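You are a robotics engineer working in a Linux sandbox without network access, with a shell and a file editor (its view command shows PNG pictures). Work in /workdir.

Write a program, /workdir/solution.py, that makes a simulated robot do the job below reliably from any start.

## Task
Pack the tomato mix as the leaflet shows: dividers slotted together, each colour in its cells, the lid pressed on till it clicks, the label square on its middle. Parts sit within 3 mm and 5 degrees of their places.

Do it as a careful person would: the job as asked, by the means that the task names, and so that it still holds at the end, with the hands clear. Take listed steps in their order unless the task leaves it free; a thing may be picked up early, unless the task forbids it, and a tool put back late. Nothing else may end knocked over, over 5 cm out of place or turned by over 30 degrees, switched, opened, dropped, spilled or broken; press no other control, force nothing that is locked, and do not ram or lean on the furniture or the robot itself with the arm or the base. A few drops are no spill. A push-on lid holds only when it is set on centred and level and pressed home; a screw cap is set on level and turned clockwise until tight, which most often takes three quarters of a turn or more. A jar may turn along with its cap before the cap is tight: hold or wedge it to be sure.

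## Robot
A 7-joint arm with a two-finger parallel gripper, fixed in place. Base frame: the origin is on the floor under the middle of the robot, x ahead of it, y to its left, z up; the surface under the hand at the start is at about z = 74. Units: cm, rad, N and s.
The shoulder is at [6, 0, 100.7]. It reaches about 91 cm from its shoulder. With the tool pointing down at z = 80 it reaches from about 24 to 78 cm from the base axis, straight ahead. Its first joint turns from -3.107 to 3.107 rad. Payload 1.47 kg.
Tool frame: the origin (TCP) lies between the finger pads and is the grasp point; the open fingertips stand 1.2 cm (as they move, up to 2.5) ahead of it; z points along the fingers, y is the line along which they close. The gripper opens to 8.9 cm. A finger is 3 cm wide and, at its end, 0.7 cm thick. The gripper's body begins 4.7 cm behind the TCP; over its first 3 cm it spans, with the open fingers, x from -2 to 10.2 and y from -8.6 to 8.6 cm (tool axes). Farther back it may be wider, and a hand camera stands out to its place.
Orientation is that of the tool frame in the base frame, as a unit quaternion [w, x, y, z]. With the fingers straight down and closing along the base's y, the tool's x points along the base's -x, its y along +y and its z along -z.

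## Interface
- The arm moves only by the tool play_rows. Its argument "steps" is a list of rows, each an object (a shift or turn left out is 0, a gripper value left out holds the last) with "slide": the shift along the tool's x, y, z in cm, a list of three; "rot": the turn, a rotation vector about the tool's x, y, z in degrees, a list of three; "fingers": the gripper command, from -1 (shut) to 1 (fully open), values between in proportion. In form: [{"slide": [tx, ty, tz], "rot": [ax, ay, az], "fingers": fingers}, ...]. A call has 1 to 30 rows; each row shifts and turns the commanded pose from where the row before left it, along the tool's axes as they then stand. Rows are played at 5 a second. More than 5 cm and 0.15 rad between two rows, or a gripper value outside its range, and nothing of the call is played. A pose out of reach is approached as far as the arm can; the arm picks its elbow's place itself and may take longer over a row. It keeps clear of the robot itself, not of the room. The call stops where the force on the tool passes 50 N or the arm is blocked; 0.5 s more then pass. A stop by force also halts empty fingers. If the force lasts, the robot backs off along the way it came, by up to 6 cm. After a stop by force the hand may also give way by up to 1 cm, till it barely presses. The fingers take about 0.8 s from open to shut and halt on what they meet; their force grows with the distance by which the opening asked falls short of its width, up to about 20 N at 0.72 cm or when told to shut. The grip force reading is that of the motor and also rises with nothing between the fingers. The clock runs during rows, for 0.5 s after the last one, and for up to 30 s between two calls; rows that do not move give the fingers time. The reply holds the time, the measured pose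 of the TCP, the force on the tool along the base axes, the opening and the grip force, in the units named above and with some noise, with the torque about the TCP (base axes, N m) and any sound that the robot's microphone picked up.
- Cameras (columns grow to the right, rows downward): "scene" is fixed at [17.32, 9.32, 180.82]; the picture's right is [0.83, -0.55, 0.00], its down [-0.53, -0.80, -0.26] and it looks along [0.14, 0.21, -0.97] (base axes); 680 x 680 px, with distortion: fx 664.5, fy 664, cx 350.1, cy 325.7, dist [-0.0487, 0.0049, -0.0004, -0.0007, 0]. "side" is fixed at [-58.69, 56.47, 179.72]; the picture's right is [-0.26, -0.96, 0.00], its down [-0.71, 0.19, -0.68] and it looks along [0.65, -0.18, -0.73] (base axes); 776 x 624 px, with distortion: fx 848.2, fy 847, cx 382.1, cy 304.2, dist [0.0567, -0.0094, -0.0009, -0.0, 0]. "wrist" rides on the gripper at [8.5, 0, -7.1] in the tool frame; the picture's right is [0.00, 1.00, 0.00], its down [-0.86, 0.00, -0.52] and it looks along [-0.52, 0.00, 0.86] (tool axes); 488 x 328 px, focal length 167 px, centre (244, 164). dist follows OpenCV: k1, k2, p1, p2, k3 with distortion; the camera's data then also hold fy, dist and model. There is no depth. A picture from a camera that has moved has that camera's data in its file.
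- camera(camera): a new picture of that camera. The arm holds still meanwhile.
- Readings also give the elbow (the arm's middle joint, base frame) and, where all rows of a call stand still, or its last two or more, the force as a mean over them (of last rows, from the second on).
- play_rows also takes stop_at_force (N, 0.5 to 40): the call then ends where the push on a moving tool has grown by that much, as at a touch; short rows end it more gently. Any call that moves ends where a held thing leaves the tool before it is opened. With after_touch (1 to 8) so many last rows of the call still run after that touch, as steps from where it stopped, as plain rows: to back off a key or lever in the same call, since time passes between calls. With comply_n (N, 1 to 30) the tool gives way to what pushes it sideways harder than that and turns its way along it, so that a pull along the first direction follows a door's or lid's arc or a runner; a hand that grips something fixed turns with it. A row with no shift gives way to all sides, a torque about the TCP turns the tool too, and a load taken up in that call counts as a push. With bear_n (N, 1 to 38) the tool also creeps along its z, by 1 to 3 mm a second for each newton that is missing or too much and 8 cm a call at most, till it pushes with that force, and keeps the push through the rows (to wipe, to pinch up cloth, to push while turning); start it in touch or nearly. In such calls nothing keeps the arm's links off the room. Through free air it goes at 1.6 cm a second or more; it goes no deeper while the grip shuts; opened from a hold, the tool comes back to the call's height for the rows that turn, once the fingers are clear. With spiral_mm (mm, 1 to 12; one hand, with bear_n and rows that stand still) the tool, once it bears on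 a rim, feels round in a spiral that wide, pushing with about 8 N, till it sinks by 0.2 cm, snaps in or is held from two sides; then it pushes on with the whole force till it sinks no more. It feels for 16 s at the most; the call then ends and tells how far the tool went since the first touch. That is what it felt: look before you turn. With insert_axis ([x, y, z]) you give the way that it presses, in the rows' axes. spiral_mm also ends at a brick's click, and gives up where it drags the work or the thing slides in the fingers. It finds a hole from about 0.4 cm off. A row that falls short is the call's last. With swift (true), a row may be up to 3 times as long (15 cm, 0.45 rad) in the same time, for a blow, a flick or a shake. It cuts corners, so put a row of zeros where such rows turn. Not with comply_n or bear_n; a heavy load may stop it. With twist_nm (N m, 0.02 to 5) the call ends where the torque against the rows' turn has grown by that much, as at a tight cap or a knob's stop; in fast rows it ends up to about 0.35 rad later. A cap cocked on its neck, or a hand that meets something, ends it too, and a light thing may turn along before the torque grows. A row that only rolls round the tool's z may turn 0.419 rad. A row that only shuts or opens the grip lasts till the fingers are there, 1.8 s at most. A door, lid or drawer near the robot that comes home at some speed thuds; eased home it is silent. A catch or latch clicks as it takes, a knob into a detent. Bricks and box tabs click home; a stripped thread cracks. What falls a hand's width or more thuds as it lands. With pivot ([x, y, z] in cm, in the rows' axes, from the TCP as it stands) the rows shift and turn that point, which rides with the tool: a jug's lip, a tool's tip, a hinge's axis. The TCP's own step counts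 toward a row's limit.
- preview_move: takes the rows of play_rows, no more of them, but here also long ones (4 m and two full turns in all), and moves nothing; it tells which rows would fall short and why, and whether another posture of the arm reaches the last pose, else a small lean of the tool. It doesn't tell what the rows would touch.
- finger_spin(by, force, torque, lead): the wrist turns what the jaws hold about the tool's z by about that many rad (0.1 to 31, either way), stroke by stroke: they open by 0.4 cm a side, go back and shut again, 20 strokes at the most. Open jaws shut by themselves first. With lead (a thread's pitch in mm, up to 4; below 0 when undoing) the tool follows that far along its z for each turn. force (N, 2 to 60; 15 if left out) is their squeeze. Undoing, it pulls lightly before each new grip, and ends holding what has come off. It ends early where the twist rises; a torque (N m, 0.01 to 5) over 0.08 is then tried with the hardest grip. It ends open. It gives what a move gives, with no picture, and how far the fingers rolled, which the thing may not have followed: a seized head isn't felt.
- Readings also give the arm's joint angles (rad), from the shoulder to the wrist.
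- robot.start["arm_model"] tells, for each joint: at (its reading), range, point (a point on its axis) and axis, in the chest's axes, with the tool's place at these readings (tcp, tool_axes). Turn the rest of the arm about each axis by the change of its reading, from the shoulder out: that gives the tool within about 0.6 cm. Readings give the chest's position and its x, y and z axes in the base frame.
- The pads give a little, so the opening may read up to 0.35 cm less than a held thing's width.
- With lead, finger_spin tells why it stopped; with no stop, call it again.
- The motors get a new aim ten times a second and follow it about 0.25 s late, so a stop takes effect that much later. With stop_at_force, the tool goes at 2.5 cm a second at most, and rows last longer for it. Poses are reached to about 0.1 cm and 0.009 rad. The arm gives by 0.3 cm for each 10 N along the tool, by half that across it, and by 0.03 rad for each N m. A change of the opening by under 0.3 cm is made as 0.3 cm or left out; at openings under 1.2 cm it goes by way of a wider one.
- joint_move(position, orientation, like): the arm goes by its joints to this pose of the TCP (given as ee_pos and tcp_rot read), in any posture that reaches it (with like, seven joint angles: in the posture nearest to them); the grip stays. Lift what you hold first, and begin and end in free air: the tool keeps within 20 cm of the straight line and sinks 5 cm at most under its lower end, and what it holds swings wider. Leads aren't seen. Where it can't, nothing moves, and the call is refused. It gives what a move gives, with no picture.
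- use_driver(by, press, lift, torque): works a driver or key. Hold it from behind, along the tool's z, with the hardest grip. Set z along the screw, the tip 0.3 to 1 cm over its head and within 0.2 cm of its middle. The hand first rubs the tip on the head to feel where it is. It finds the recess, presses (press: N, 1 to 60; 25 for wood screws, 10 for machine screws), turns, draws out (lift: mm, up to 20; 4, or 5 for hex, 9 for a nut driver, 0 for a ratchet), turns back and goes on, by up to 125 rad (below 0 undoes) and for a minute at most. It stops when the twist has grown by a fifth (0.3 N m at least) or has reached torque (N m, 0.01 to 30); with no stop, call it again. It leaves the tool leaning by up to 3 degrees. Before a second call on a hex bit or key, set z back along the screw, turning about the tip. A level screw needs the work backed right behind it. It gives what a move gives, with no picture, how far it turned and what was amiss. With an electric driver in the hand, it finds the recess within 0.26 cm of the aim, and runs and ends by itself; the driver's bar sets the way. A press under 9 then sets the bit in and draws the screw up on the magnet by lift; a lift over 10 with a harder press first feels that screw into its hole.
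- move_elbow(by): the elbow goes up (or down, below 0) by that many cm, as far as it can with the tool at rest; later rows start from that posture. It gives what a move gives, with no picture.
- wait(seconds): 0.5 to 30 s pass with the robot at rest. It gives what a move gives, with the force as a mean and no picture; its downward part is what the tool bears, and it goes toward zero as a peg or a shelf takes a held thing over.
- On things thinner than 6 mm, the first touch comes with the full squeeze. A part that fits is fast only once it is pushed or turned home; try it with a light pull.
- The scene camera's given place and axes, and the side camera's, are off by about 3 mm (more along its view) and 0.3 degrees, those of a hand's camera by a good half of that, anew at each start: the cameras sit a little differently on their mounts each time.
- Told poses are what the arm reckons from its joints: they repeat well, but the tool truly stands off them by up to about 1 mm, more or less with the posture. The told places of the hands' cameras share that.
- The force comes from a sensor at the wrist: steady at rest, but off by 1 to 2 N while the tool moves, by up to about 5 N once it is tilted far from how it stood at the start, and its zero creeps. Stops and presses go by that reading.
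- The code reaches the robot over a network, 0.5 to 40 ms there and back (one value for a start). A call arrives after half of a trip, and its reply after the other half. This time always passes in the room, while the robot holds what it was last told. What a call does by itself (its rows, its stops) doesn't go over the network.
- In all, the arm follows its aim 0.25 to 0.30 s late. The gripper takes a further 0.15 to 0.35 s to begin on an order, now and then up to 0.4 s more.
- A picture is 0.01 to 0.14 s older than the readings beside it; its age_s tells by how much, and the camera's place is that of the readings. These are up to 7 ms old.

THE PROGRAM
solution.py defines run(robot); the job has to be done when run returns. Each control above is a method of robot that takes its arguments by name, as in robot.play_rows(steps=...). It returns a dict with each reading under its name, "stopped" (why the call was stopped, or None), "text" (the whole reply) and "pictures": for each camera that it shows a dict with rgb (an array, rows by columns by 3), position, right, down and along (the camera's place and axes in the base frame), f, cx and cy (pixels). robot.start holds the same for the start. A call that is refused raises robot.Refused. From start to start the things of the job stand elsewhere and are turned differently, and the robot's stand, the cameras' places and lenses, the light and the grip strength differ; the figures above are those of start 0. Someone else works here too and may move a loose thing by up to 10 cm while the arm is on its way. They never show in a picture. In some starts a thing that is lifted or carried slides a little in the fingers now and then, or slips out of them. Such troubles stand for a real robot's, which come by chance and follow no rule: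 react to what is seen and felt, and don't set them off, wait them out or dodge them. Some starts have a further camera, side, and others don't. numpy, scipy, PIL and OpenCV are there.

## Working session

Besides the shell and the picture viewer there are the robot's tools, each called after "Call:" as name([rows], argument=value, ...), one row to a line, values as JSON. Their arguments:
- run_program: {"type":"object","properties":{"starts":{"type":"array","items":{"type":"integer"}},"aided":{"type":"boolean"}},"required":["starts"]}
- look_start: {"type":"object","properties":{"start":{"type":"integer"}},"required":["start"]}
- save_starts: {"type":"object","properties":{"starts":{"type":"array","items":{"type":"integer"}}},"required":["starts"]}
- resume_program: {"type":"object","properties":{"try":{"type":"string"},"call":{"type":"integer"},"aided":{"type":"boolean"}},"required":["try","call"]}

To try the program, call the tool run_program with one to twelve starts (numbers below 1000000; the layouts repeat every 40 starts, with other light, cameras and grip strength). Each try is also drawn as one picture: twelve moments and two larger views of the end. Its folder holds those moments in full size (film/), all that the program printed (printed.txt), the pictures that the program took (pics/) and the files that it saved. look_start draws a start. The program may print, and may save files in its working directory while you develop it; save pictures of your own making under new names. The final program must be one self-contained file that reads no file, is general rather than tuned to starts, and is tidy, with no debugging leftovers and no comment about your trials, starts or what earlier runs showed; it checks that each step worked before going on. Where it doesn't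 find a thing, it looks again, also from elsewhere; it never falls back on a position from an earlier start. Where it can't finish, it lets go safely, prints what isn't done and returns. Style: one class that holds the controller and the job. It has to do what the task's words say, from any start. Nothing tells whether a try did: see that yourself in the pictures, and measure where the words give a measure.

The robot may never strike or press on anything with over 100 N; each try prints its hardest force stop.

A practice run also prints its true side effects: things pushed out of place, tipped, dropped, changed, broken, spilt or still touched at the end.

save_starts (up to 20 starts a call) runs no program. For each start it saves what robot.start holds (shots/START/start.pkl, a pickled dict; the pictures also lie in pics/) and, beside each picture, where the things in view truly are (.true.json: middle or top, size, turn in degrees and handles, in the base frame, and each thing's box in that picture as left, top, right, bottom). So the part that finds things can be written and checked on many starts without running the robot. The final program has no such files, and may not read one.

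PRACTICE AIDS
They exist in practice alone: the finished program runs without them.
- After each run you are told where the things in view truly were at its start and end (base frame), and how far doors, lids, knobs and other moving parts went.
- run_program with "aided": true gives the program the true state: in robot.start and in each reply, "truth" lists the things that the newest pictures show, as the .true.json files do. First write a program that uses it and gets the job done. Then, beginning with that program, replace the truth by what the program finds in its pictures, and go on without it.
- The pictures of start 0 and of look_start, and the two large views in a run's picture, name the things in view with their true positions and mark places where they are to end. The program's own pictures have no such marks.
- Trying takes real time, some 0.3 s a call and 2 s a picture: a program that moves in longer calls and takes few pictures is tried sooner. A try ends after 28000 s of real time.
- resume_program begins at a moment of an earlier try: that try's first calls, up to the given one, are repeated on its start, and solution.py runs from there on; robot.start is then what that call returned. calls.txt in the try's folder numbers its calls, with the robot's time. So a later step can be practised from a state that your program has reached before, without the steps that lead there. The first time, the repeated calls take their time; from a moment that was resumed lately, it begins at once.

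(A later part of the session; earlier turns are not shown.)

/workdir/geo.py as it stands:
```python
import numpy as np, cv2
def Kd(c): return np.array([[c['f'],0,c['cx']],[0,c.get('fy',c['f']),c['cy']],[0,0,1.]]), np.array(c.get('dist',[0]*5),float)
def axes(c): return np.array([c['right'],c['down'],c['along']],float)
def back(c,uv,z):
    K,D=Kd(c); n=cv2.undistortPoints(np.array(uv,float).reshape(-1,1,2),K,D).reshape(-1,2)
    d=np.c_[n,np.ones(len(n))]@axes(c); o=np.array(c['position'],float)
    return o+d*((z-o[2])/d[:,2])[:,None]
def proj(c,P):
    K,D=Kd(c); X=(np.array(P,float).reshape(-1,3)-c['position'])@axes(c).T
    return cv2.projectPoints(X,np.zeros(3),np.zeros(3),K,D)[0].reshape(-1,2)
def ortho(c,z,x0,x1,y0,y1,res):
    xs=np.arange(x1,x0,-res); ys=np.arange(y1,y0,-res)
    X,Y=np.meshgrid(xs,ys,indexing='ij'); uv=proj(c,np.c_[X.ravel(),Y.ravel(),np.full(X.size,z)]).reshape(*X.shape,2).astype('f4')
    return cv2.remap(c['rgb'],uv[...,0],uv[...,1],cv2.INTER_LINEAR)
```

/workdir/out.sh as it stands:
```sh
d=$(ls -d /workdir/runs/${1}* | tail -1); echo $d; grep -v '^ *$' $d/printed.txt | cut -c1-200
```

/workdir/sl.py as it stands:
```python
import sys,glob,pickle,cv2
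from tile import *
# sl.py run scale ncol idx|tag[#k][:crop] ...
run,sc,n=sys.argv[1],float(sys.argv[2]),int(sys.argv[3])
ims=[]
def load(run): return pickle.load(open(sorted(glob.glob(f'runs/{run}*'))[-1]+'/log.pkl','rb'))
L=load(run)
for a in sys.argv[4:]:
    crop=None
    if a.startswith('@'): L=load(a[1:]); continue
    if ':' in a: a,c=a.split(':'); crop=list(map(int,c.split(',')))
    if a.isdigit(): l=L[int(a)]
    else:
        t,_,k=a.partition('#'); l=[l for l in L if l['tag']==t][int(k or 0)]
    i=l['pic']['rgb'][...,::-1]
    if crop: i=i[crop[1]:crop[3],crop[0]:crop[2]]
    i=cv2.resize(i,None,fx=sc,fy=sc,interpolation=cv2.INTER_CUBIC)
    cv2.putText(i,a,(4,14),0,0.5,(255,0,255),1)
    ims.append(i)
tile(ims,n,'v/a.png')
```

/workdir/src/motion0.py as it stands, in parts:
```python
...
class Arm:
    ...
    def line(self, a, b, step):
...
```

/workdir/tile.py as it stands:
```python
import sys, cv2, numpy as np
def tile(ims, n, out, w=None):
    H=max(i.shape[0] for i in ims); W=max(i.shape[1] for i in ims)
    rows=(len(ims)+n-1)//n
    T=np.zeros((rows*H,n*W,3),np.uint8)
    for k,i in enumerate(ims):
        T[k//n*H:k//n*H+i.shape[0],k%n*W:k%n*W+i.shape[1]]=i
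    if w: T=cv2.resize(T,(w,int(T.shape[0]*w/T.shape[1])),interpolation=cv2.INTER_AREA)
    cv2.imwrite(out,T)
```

```bash
cd /workdir; for r in 022_start31 022_start38; do sh out.sh $r | grep -v 'tom_up\|div_grip\|lid_grip' | sed 's/ g [0-9.]*$//; s/  */ /g' | head -24; done;  sh out.sh 022_start31 | grep side; sh out.sh 022_start5 | grep 'side\|LOST\|MOVED\|STOP\|OFF'
```

```text
/workdir/runs/022_start31
long divider r 63.6 lean 0
div_up off [0. 0. 2.48] yaw 0 tilt 0 o 0.25
div_over off [ 0.07 -0.07 2.48] yaw 0 tilt 0 o 0.25
 down False [ 48.19 -44.49 78.85]
 result -0.07 0.07 0.0 0
short divider r 60.1 lean 0
div_up off [-0.07 -0.07 2.98] yaw 0 tilt 1 o 0.25
div_over off [-0.07 0.06 2.98] yaw 0 tilt 0 o 0.25
 down True [ 51.73 -41.17 80.52]
 result -0.08 0.07 0.0 0
short divider r 56.7 lean 0
div_up off [0. 0. 2.98] yaw 0 tilt 0 o 0.25
div_over off [0. 0. 2.98] yaw 0 tilt 0 o 0.25
 down True [ 48.25 -44.6 80.53]
 result -0.14 -0.0 0.0 0
short divider r 53.4 lean 0
div_up off [ 0.07 -0.07 2.88] yaw 0 tilt 0 o 0.25
div_over off [0. 0.01 2.98] yaw 0 tilt 0 o 0.25
 down True [ 44.94 -47.96 80.52]
 result 0.08 -0.07 0.0 0
tom_over off [0.07 0.06 2.38] yaw -14 tilt 0 o 3.35
 tomato 0 lean 0 z 80.44 result 0.13 -0.29 76.6 0
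tom_over off [ 0.03 -0. 2.28] yaw 30 tilt 1 o 3.32
/workdir/runs/022_start38
long divider r 57.2 lean 0
div_up off [0. 0. 2.58] yaw 0 tilt 0 o 0.23
div_over off [ 0.07 -0.07 2.48] yaw 0 tilt 0 o 0.23
 down True [33.88 44.62 78.97]
 result 0.0 0.0 0.0 0
short divider r 53.2 lean 0
div_up off [0. 0. 2.88] yaw 0 tilt 0 o 0.23
div_over off [-0. -0.01 2.98] yaw 0 tilt 0 o 0.23
 down True [30.64 48.05 80.43]
 result 0.06 -0.07 0.0 0
short divider r 49.3 lean 0
div_up off [0. 0. 2.88] yaw 0 tilt 0 o 0.23
div_over off [0. 0. 2.98] yaw 0 tilt 0 o 0.23
 down True [34.17 44.6 80.45]
 result 0.07 -0.07 0.0 0
short divider r 45.3 lean 0
div_up off [0. 0. 2.88] yaw 0 tilt 0 o 0.23
div_over off [0. 0.01 2.88] yaw 0 tilt 0 o 0.23
 down True [37.53 41.08 80.44]
 result 0.08 0.07 0.0 0
tom_over off [-0.03 0.08 2.28] yaw -28 tilt 1 o 3.35
 tomato 0 lean 0 z 80.94 result -0.01 -0.0 76.6 0
tom_over off [ 0.03 -0. 2.38] yaw 20 tilt 0 o 3.41
side 0.59 [ 0.09  1.04 -0.    1.09 -1.54  1.11  0.49] (10, 15, np.float64(23.54464057912119))
side 3.79 [ 1.48  0.63  0.8   1.82 -1.5   1.52  0.72] (0, 30, np.float64(12.463012536863413))
```

```bash
cd /workdir; for r in 022_start31 022_start38; do sh out.sh $r | grep -v 'tom_up\|div_grip\|lid_grip' | sed 's/ g [0-9.]*$//; s/  */ /g' | sed -n 24,36p; done; python3 sl.py 022_start31 0.9 4 tom_over#0 tom_done#0 tom_far#1 tom_near#1 tom_over#1 tom_done#1 tom_far#2 tom_over#2 @022_start38 tom_over#1 tom_done#1 tom_far#2 tom_over#2
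```

```text
tom_over off [ 0.03 -0. 2.28] yaw 30 tilt 1 o 3.32
 tomato 1 lean 10 z 80.35 result -0.07 -0.07 83.4 1
OFF [ 57.77 -14.88 82.18] [ 57.4 -15. 81.28] [-1.023 0.569 0.826 1.93 -0.548 0.869 0.377]
OFF [ 57.94 -14.87 79.09] [ 57.4 -15. 78.28] [-0.979 0.625 0.77 1.934 -0.6 0.812 0.403]
tom_over off [ 2.66 -28.63 11.08] yaw -33 tilt 0 o 3.07
 tomato 2 lean 0 z 88.29 result 1.14 -0.85 79.1 6
OFF [ 63.12 -19.5 82.76] [ 62.6 -19.4 81.28] [-0.946 0.757 0.792 1.616 -0.613 1.014 0.363]
STOP stopped in row 4: the held thing left the tool; the commanded pose is now the measured one [ 62.68 -19.41 79.16]
LOST tomato
 heard thud
[[15.4, 32.3, 1.9], [4.5, 35.3, 1.8], [56.4, -14.9, 75.7], [63.5, -29.0, 76.0], [68.8, -33.3, 76.0], [62.9, -19.4, 75.6], [67.8, -23.7, 76.0], [52.8, -20.3, 76.0], [86.2, -20.1, 81.0]]
tom_over off [-0.11 -0.17 2.28] yaw -3 tilt 1 o 3.32
 tomato 4 lean 0 z 79.49 result -0.79 -0.63 75.7 38
tom_over off [ 0.03 -0. 2.38] yaw 20 tilt 0 o 3.41
 tomato 1 lean 20 z 80.54 result 0.07 -0.07 83.7 0
OFF [29.89 70.06 82.29] [29.76 69.89 81.24] [ 1.29 1.007 -0.087 0.983 0.086 0.967 -0.033]
OFF [29.6 70.55 81.11] [29.76 69.89 78.24] [ 1.274 1.021 -0.063 1. 0.098 0.916 -0.056]
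MOVED late cocktail tomato [-0.3 0.2 -0.3]
OFF [29.85 70.01 81.7 ] [29.76 69.99 80.94] [ 1.279 1.019 -0.07 0.977 0.07 0.967 -0.03 ]
OFF [29.47 70.63 80.74] [29.76 69.99 77.94] [ 1.265 1.035 -0.045 0.984 0.084 0.923 -0.051]
tom_over off [0.01 0. 2.38] yaw 20 tilt 10 o 3.35
 tomato 2 lean 10 z 81.02 result 1.49 0.07 75.7 38
tom_over off [-0.19 -0. 2.38] yaw 23 tilt 0 o 3.41
 tomato 3 lean 0 z 82.14 result 1.14 2.26 76.7 100
OFF [30.51 67.78 83.76] [34.71 69.79 83.58] [ 1.244 1.272 -0.101 0.405 0.094 1.463 0.295]
tom_over off [-4.38 -1.57 2.08] yaw 66 tilt 0 o 3.41
```

View /workdir/v/a.png

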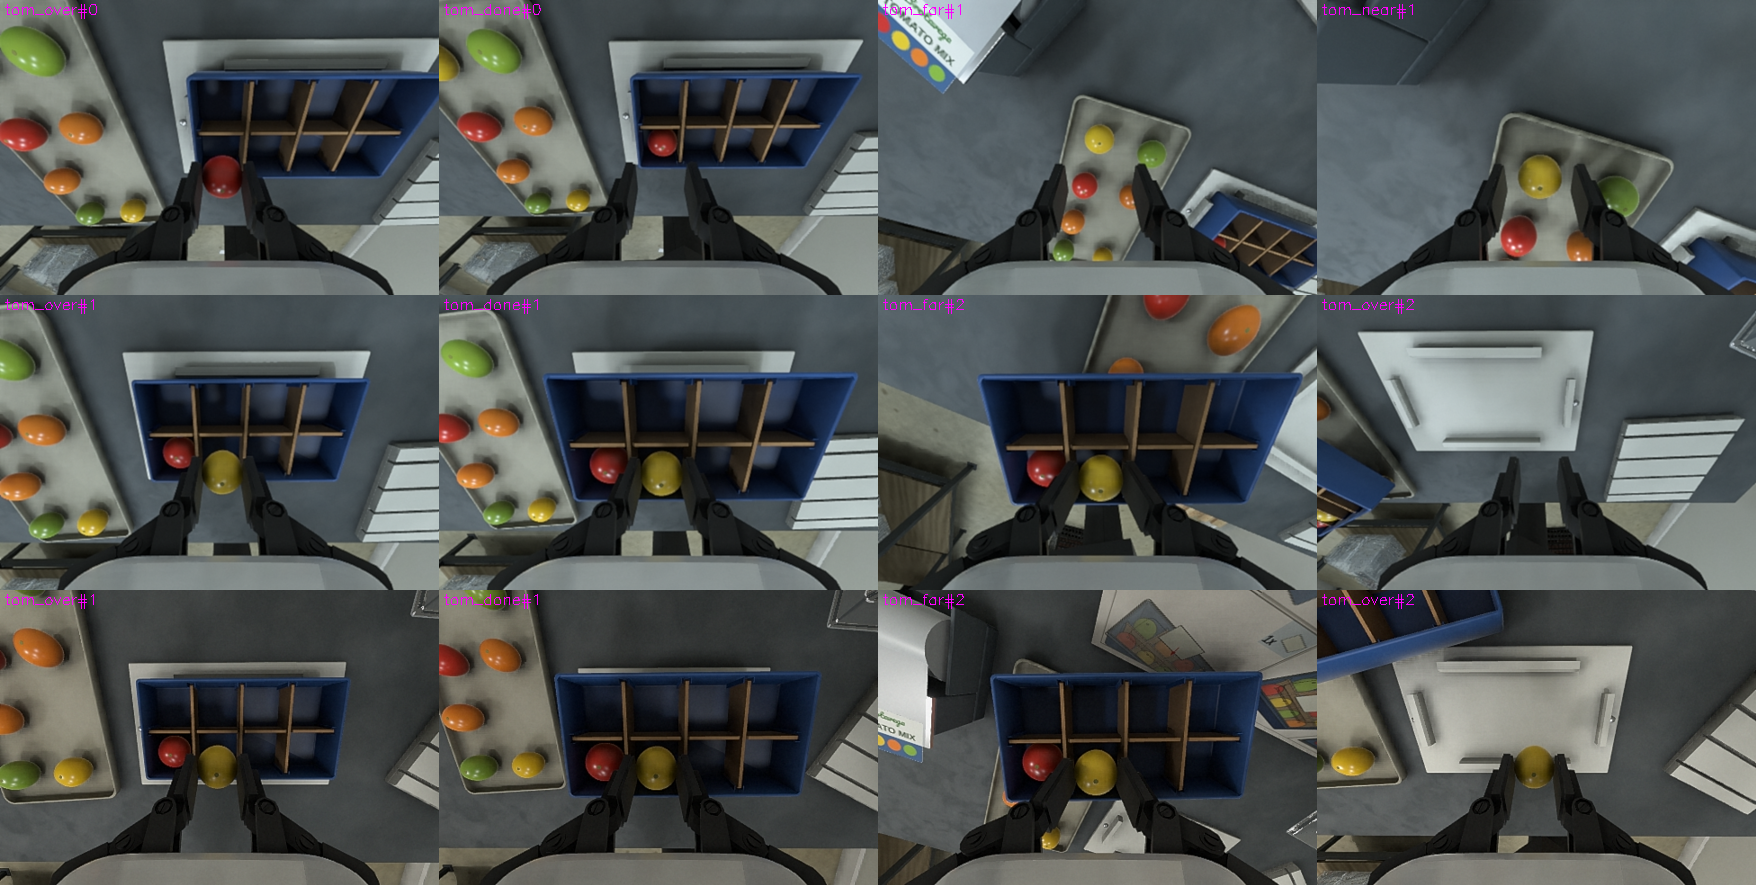

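```bash
cd /workdir; python3 sl.py 022_start5 1.65 2 lid_far#0:60,0,428,260 lid_near#0:60,0,428,260 lid_up#0:60,0,428,260 lid_low#0:60,0,428,260 @022_start8 lid_far#0:60,0,428,260 lid_staged#0:60,0,428,260 lid_up#1:60,0,428,260 lid_low#0:60,0,428,260
```

```text
(no output)
```

View /workdir/v/a.png

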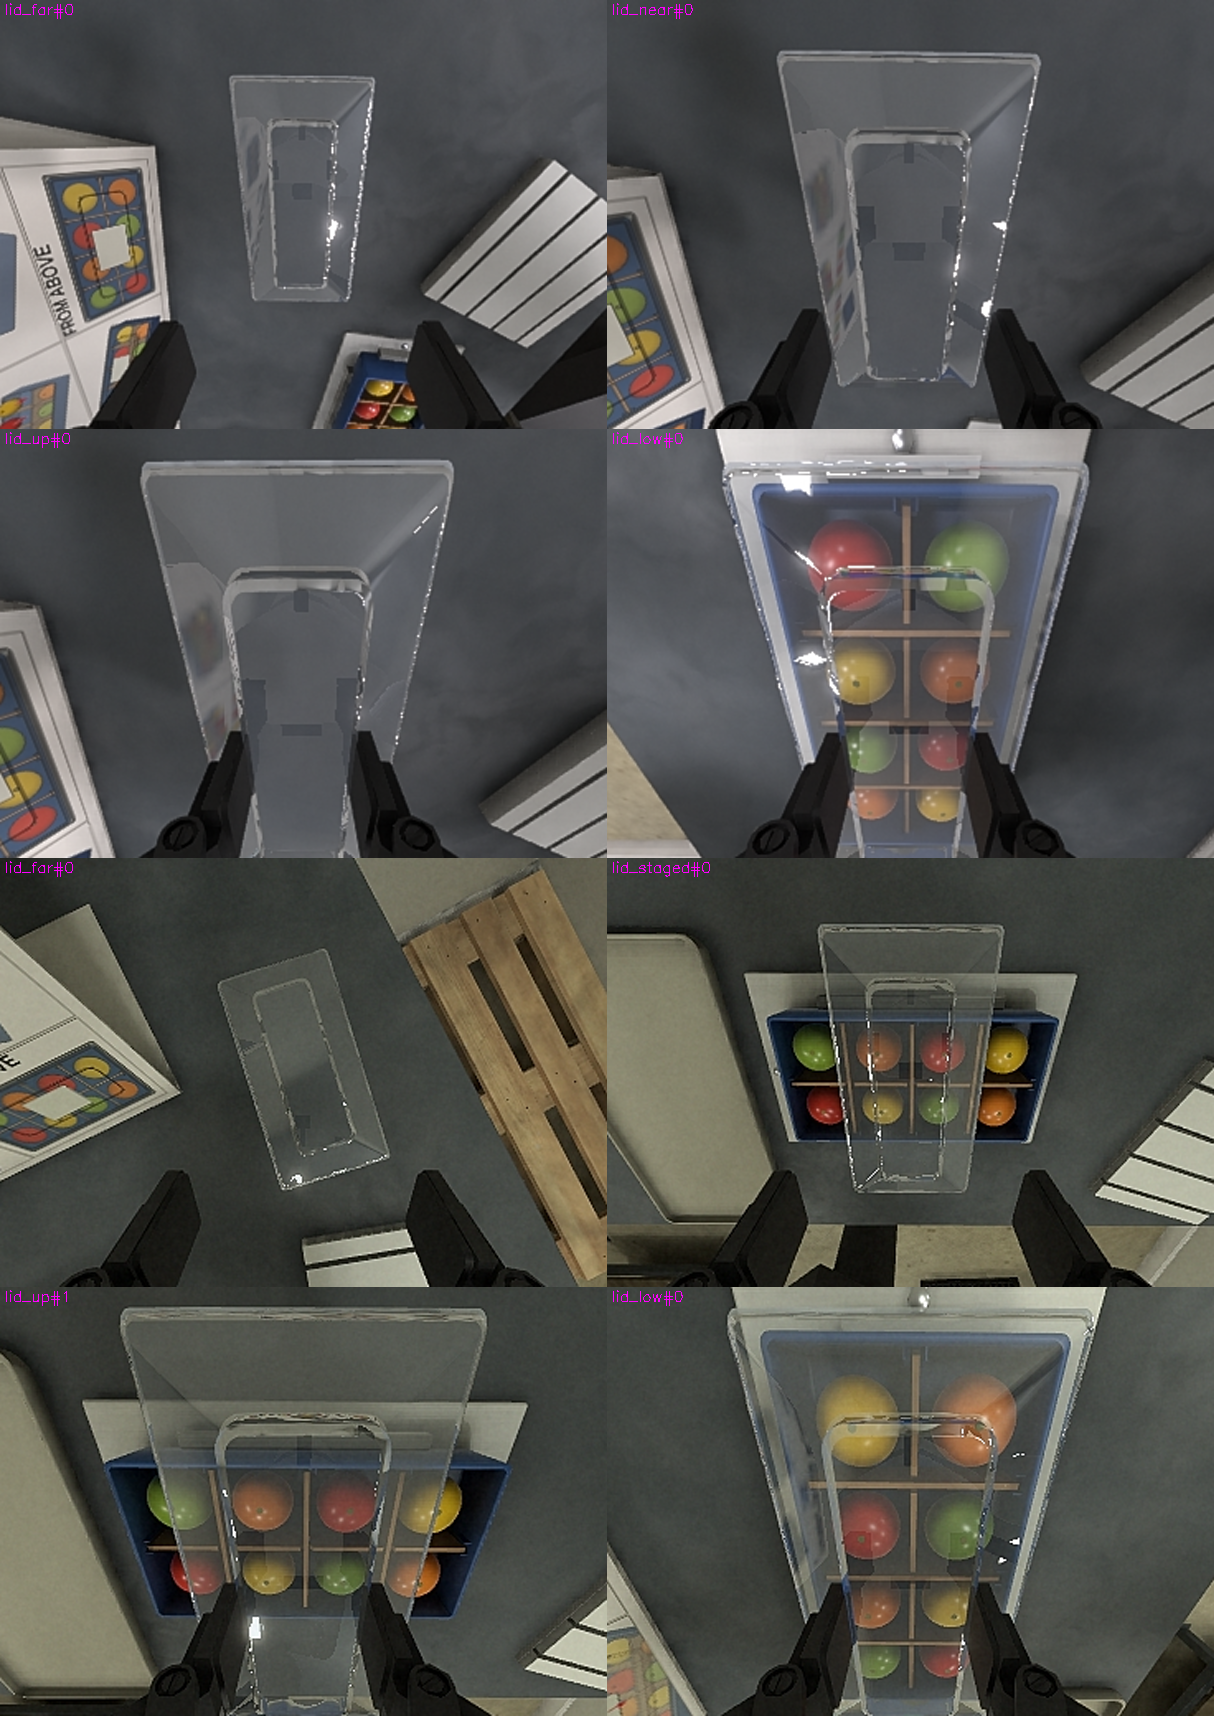

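```bash
cd /workdir; python3 sl.py 022_start5 2.6 3 lab_far#0:144,40,344,200 lab_pre#0:60,40,260,200 lab_near#0:144,60,344,220 lab_laid#0:164,100,364,260 lab_done#0:164,60,364,220 punnet#0:150,20,350,180 div_near#1:150,80,350,240 div_over#1:150,90,350,250 div_down#1:150,90,350,250
```

```text
(no output)
```

View /workdir/v/a.png

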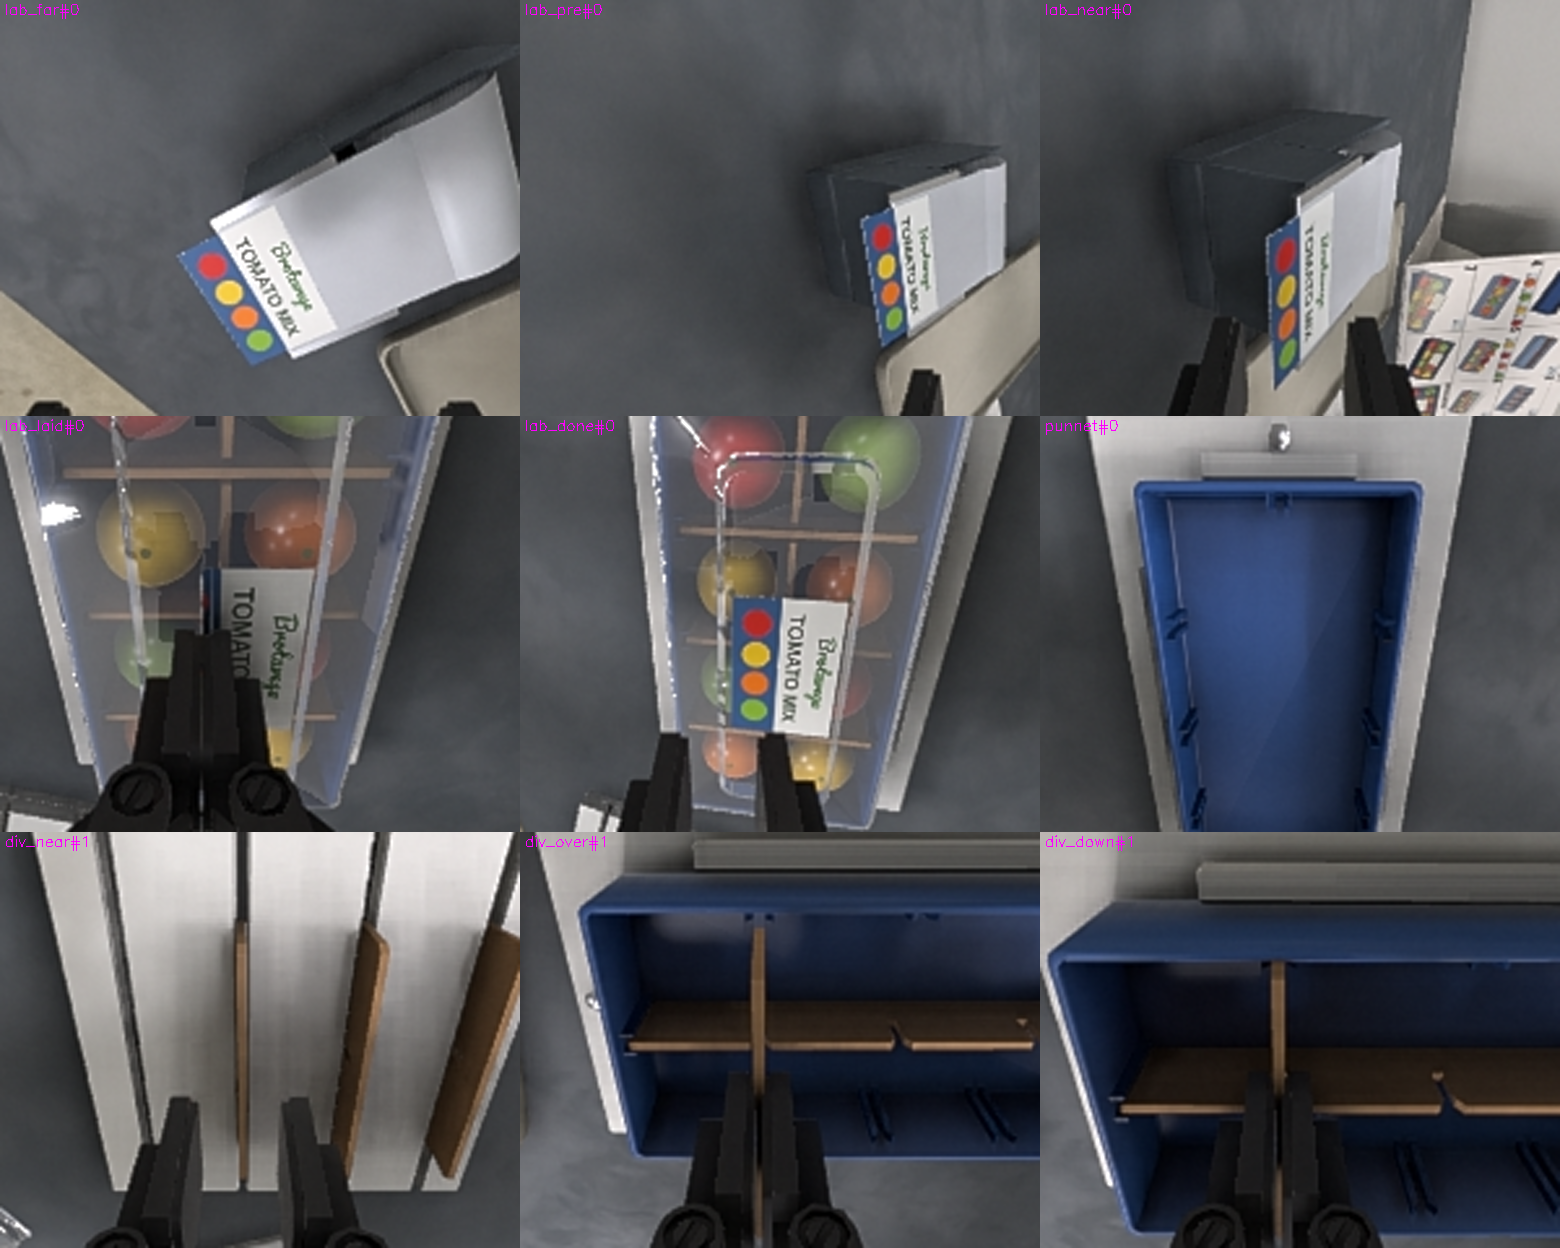

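```bash
cd /workdir; cat > t2.py <<'EOF'
import sys,glob,pickle,numpy as np,cv2
from geo import *
from tile import tile
for d in sorted(glob.glob('runs/02[02]*')):
    L=pickle.load(open(d+'/log.pkl','rb')); M=[]
    for l in L:
        if l['cam']!='wrist': continue
        c=l['pic']; M.append(np.r_[l['R'].T@(np.array(c['position'])-l['p']), l['R'].T@np.array(c['along'])*20])
    M=np.array(M); print(d,np.median(M,0).round(3),np.abs(M-np.median(M,0)).max(0).round(2),M.std(0).round(3),c['f'],c['cx'],c['cy'],[k for k in c])
    for tag in ('over','aside','punnet','div_far','lid_far','lab_far'):
        for l in [l for l in L if l['tag']==tag][:1]:
            im=l['pic']['rgb']; g=im.reshape(-1,3).astype(float); m=g[(g.mean(1)>40)&(g.mean(1)<110)]; print('   ',tag,l['cam'],np.median(m,0),np.percentile(g,97,axis=0),end='')
    print()
# label template
L=pickle.load(open('runs/022_start5/log.pkl','rb')); ims=[]
for run in ('022_start5','022_start8','021_start18'):
    L=pickle.load(open(f'runs/{run}/log.pkl','rb'))
    l=[l for l in L if l['tag']=='lab_far'][0]; t=[t for t in l['truth'] if t['name']=='tomato label'][0]; a=np.radians(t['yaw'])
    U,V=np.meshgrid(np.arange(-4,4,.015),np.arange(3,-3,-.015)); P=np.c_[t['centre'][0]+U.ravel()*np.cos(a)-V.ravel()*np.sin(a),t['centre'][1]+U.ravel()*np.sin(a)+V.ravel()*np.cos(a),np.full(U.size,81.05)]
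    uv=proj(l['pic'],P).reshape(*U.shape,2).astype('f4'); i=cv2.remap(l['pic']['rgb'],uv[...,0],uv[...,1],cv2.INTER_CUBIC)[...,::-1].copy()
    for u in range(-4,5): cv2.line(i,(int((u+4)/.015),385),(int((u+4)/.015),400),(255,0,255))
    for v in range(-3,4): cv2.line(i,(0,int((3-v)/.015)),(15,int((3-v)/.015)),(255,0,255))
    ims.append(i)
tile(ims,3,'v/a.png')
EOF
python3 t2.py
```

```text
runs/020_start18 [ 8.4850e+00 -6.0000e-02 -7.1670e+00 -1.0348e+01  1.5000e-02  1.7115e+01] [0.07 0.11 0.06 0.05 0.05 0.03] [0.031 0.046 0.02  0.019 0.017 0.011] 167.3 244.0 164.0 ['position', 'right', 'down', 'along', 'f', 'cx', 'cy', 'age_s', 'rgb']
    over wrist [73. 72. 65.] [148. 136. 119.]    aside scene [78. 77. 69.] [210. 197. 174.]    punnet wrist [63. 64. 61.] [160. 151. 136.]    div_far wrist [68. 67. 63.] [163. 155. 139.]    lid_far wrist [66. 66. 60.] [151. 128. 100.]
runs/022_start31 [ 8.5020e+00  4.4000e-02 -7.1570e+00 -1.0349e+01 -7.0000e-03  1.7115e+01] [0.1  0.08 0.11 0.04 0.04 0.02] [0.045 0.035 0.031 0.013 0.018 0.008] 167.3 244.0 164.0 ['position', 'right', 'down', 'along', 'f', 'cx', 'cy', 'age_s', 'rgb']
    over wrist [76. 87. 91.] [168. 168. 163.]    aside scene [78. 87. 87.] [207. 214. 210.]    punnet wrist [67. 76. 82.] [195. 204. 202.]    div_far wrist [70. 79. 83.] [183. 193. 191.]    lid_far wrist [67. 76. 78.] [173. 183. 181.]    lab_far wrist [70. 82. 85.] [158. 167. 168.]
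runs/022_start38 [ 8.4880e+00 -1.7000e-02 -7.1300e+00 -1.0332e+01  0.0000e+00  1.7125e+01] [0.07 0.09 0.05 0.04 0.05 0.03] [0.025 0.034 0.02  0.019 0.02  0.011] 167.3 244.0 164.0 ['position', 'right', 'down', 'along', 'f', 'cx', 'cy', 'age_s', 'rgb']
    over wrist [70. 73. 70.] [147. 141. 131.]    aside scene [71. 76. 75.] [188. 188. 179.]    punnet wrist [66. 69. 69.] [199. 194. 182.]    div_far wrist [65. 67. 65.] [136. 133. 122.]    lid_far wrist [62. 62. 58.] [148. 146. 136.]    lab_far wrist [71. 75. 73.] [138. 138. 131.]
runs/022_start5 [ 8.5420e+00 -2.4000e-02 -7.1440e+00 -1.0335e+01  7.0000e-03  1.7123e+01] [0.12 0.13 0.08 0.04 0.06 0.02] [0.045 0.044 0.021 0.014 0.022 0.008] 167.3 244.0 164.0 ['position', 'right', 'down', 'along', 'f', 'cx', 'cy', 'age_s', 'rgb']
    over wrist [79. 81. 84.] [189. 180. 176.]    aside scene [74. 79. 82.] [198. 199. 200.]    punnet wrist [74. 76. 82.] [191. 180. 176.]    div_far wrist [76. 78. 82.] [202. 196. 192.]    lid_far wrist [74. 76. 79.] [201. 195. 191.]    lab_far wrist [77. 79. 81.] [183. 175. 169.]
runs/022_start8 [  8.531   0.048  -7.144 -10.319  -0.035  17.131] [0.11 0.12 0.07 0.06 0.09 0.04] [0.046 0.045 0.026 0.03  0.029 0.018] 167.3 244.0 164.0 ['position', 'right', 'down', 'along', 'f', 'cx', 'cy', 'age_s', 'rgb']
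    over wrist [75. 79. 73.] [173. 166. 148.]    aside scene [80. 82. 74.] [215. 206. 184.]    punnet wrist [66. 69. 67.] [178. 176. 157.]    div_far wrist [68. 72. 66.] [172. 172. 155.]    lid_far wrist [68. 72. 65.] [174. 173. 154.]    lab_far wrist [70. 74. 68.] [153. 151. 135.]
```

View /workdir/v/a.png

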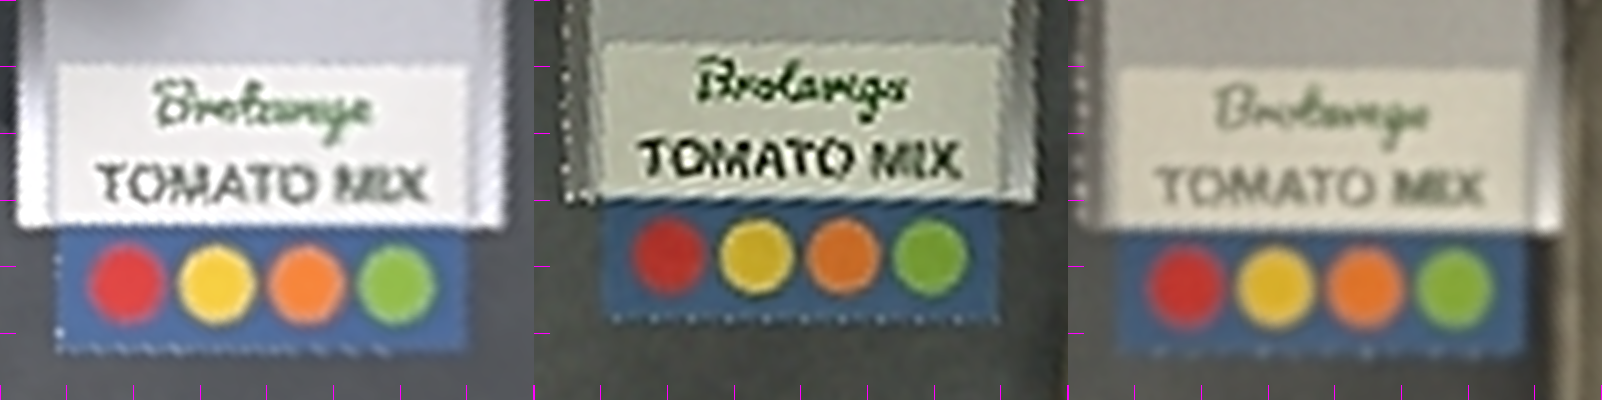

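```bash
cd /workdir; cat > t3.py <<'EOF'
import sys,glob,pickle,numpy as np,cv2
from geo import *
from tile import tile
ims=[]
def face(run,tag,k,name,idx,w=6):
    L=pickle.load(open(f'runs/{run}/log.pkl','rb'))
    l=[l for l in L if l['tag']==tag][k]; t=[t for t in l['truth'] if t['name']==name][idx]; a=np.radians(t['yaw'])
    U,V=np.meshgrid(np.arange(-w,w,w/400),np.arange(2.5,-2.5,-w/400)); P=np.c_[t['centre'][0]+U.ravel()*np.cos(a),t['centre'][1]+U.ravel()*np.sin(a),t['centre'][2]+V.ravel()]
    uv=proj(l['pic'],P).reshape(*U.shape,2).astype('f4'); i=cv2.remap(l['pic']['rgb'],uv[...,0],uv[...,1],cv2.INTER_CUBIC)[...,::-1].copy()
    h=t['size'][0]/2; s=400/w; cv2.rectangle(i,(int((w-h)*s),int(1*s)),(int((w+h)*s),int(4*s)),(255,0,255)); ims.append(i)
face('022_start5','div_near',0,'short divider',0)
face('022_start5','punnet',2,'short divider',2)
face('022_start31','tom_done',1,'long divider',0,11)
face('022_start5','punnet',2,'long divider',0,11)
tile(ims,2,'v/a.png')
EOF
python3 t3.py
```

```text
(no output)
```

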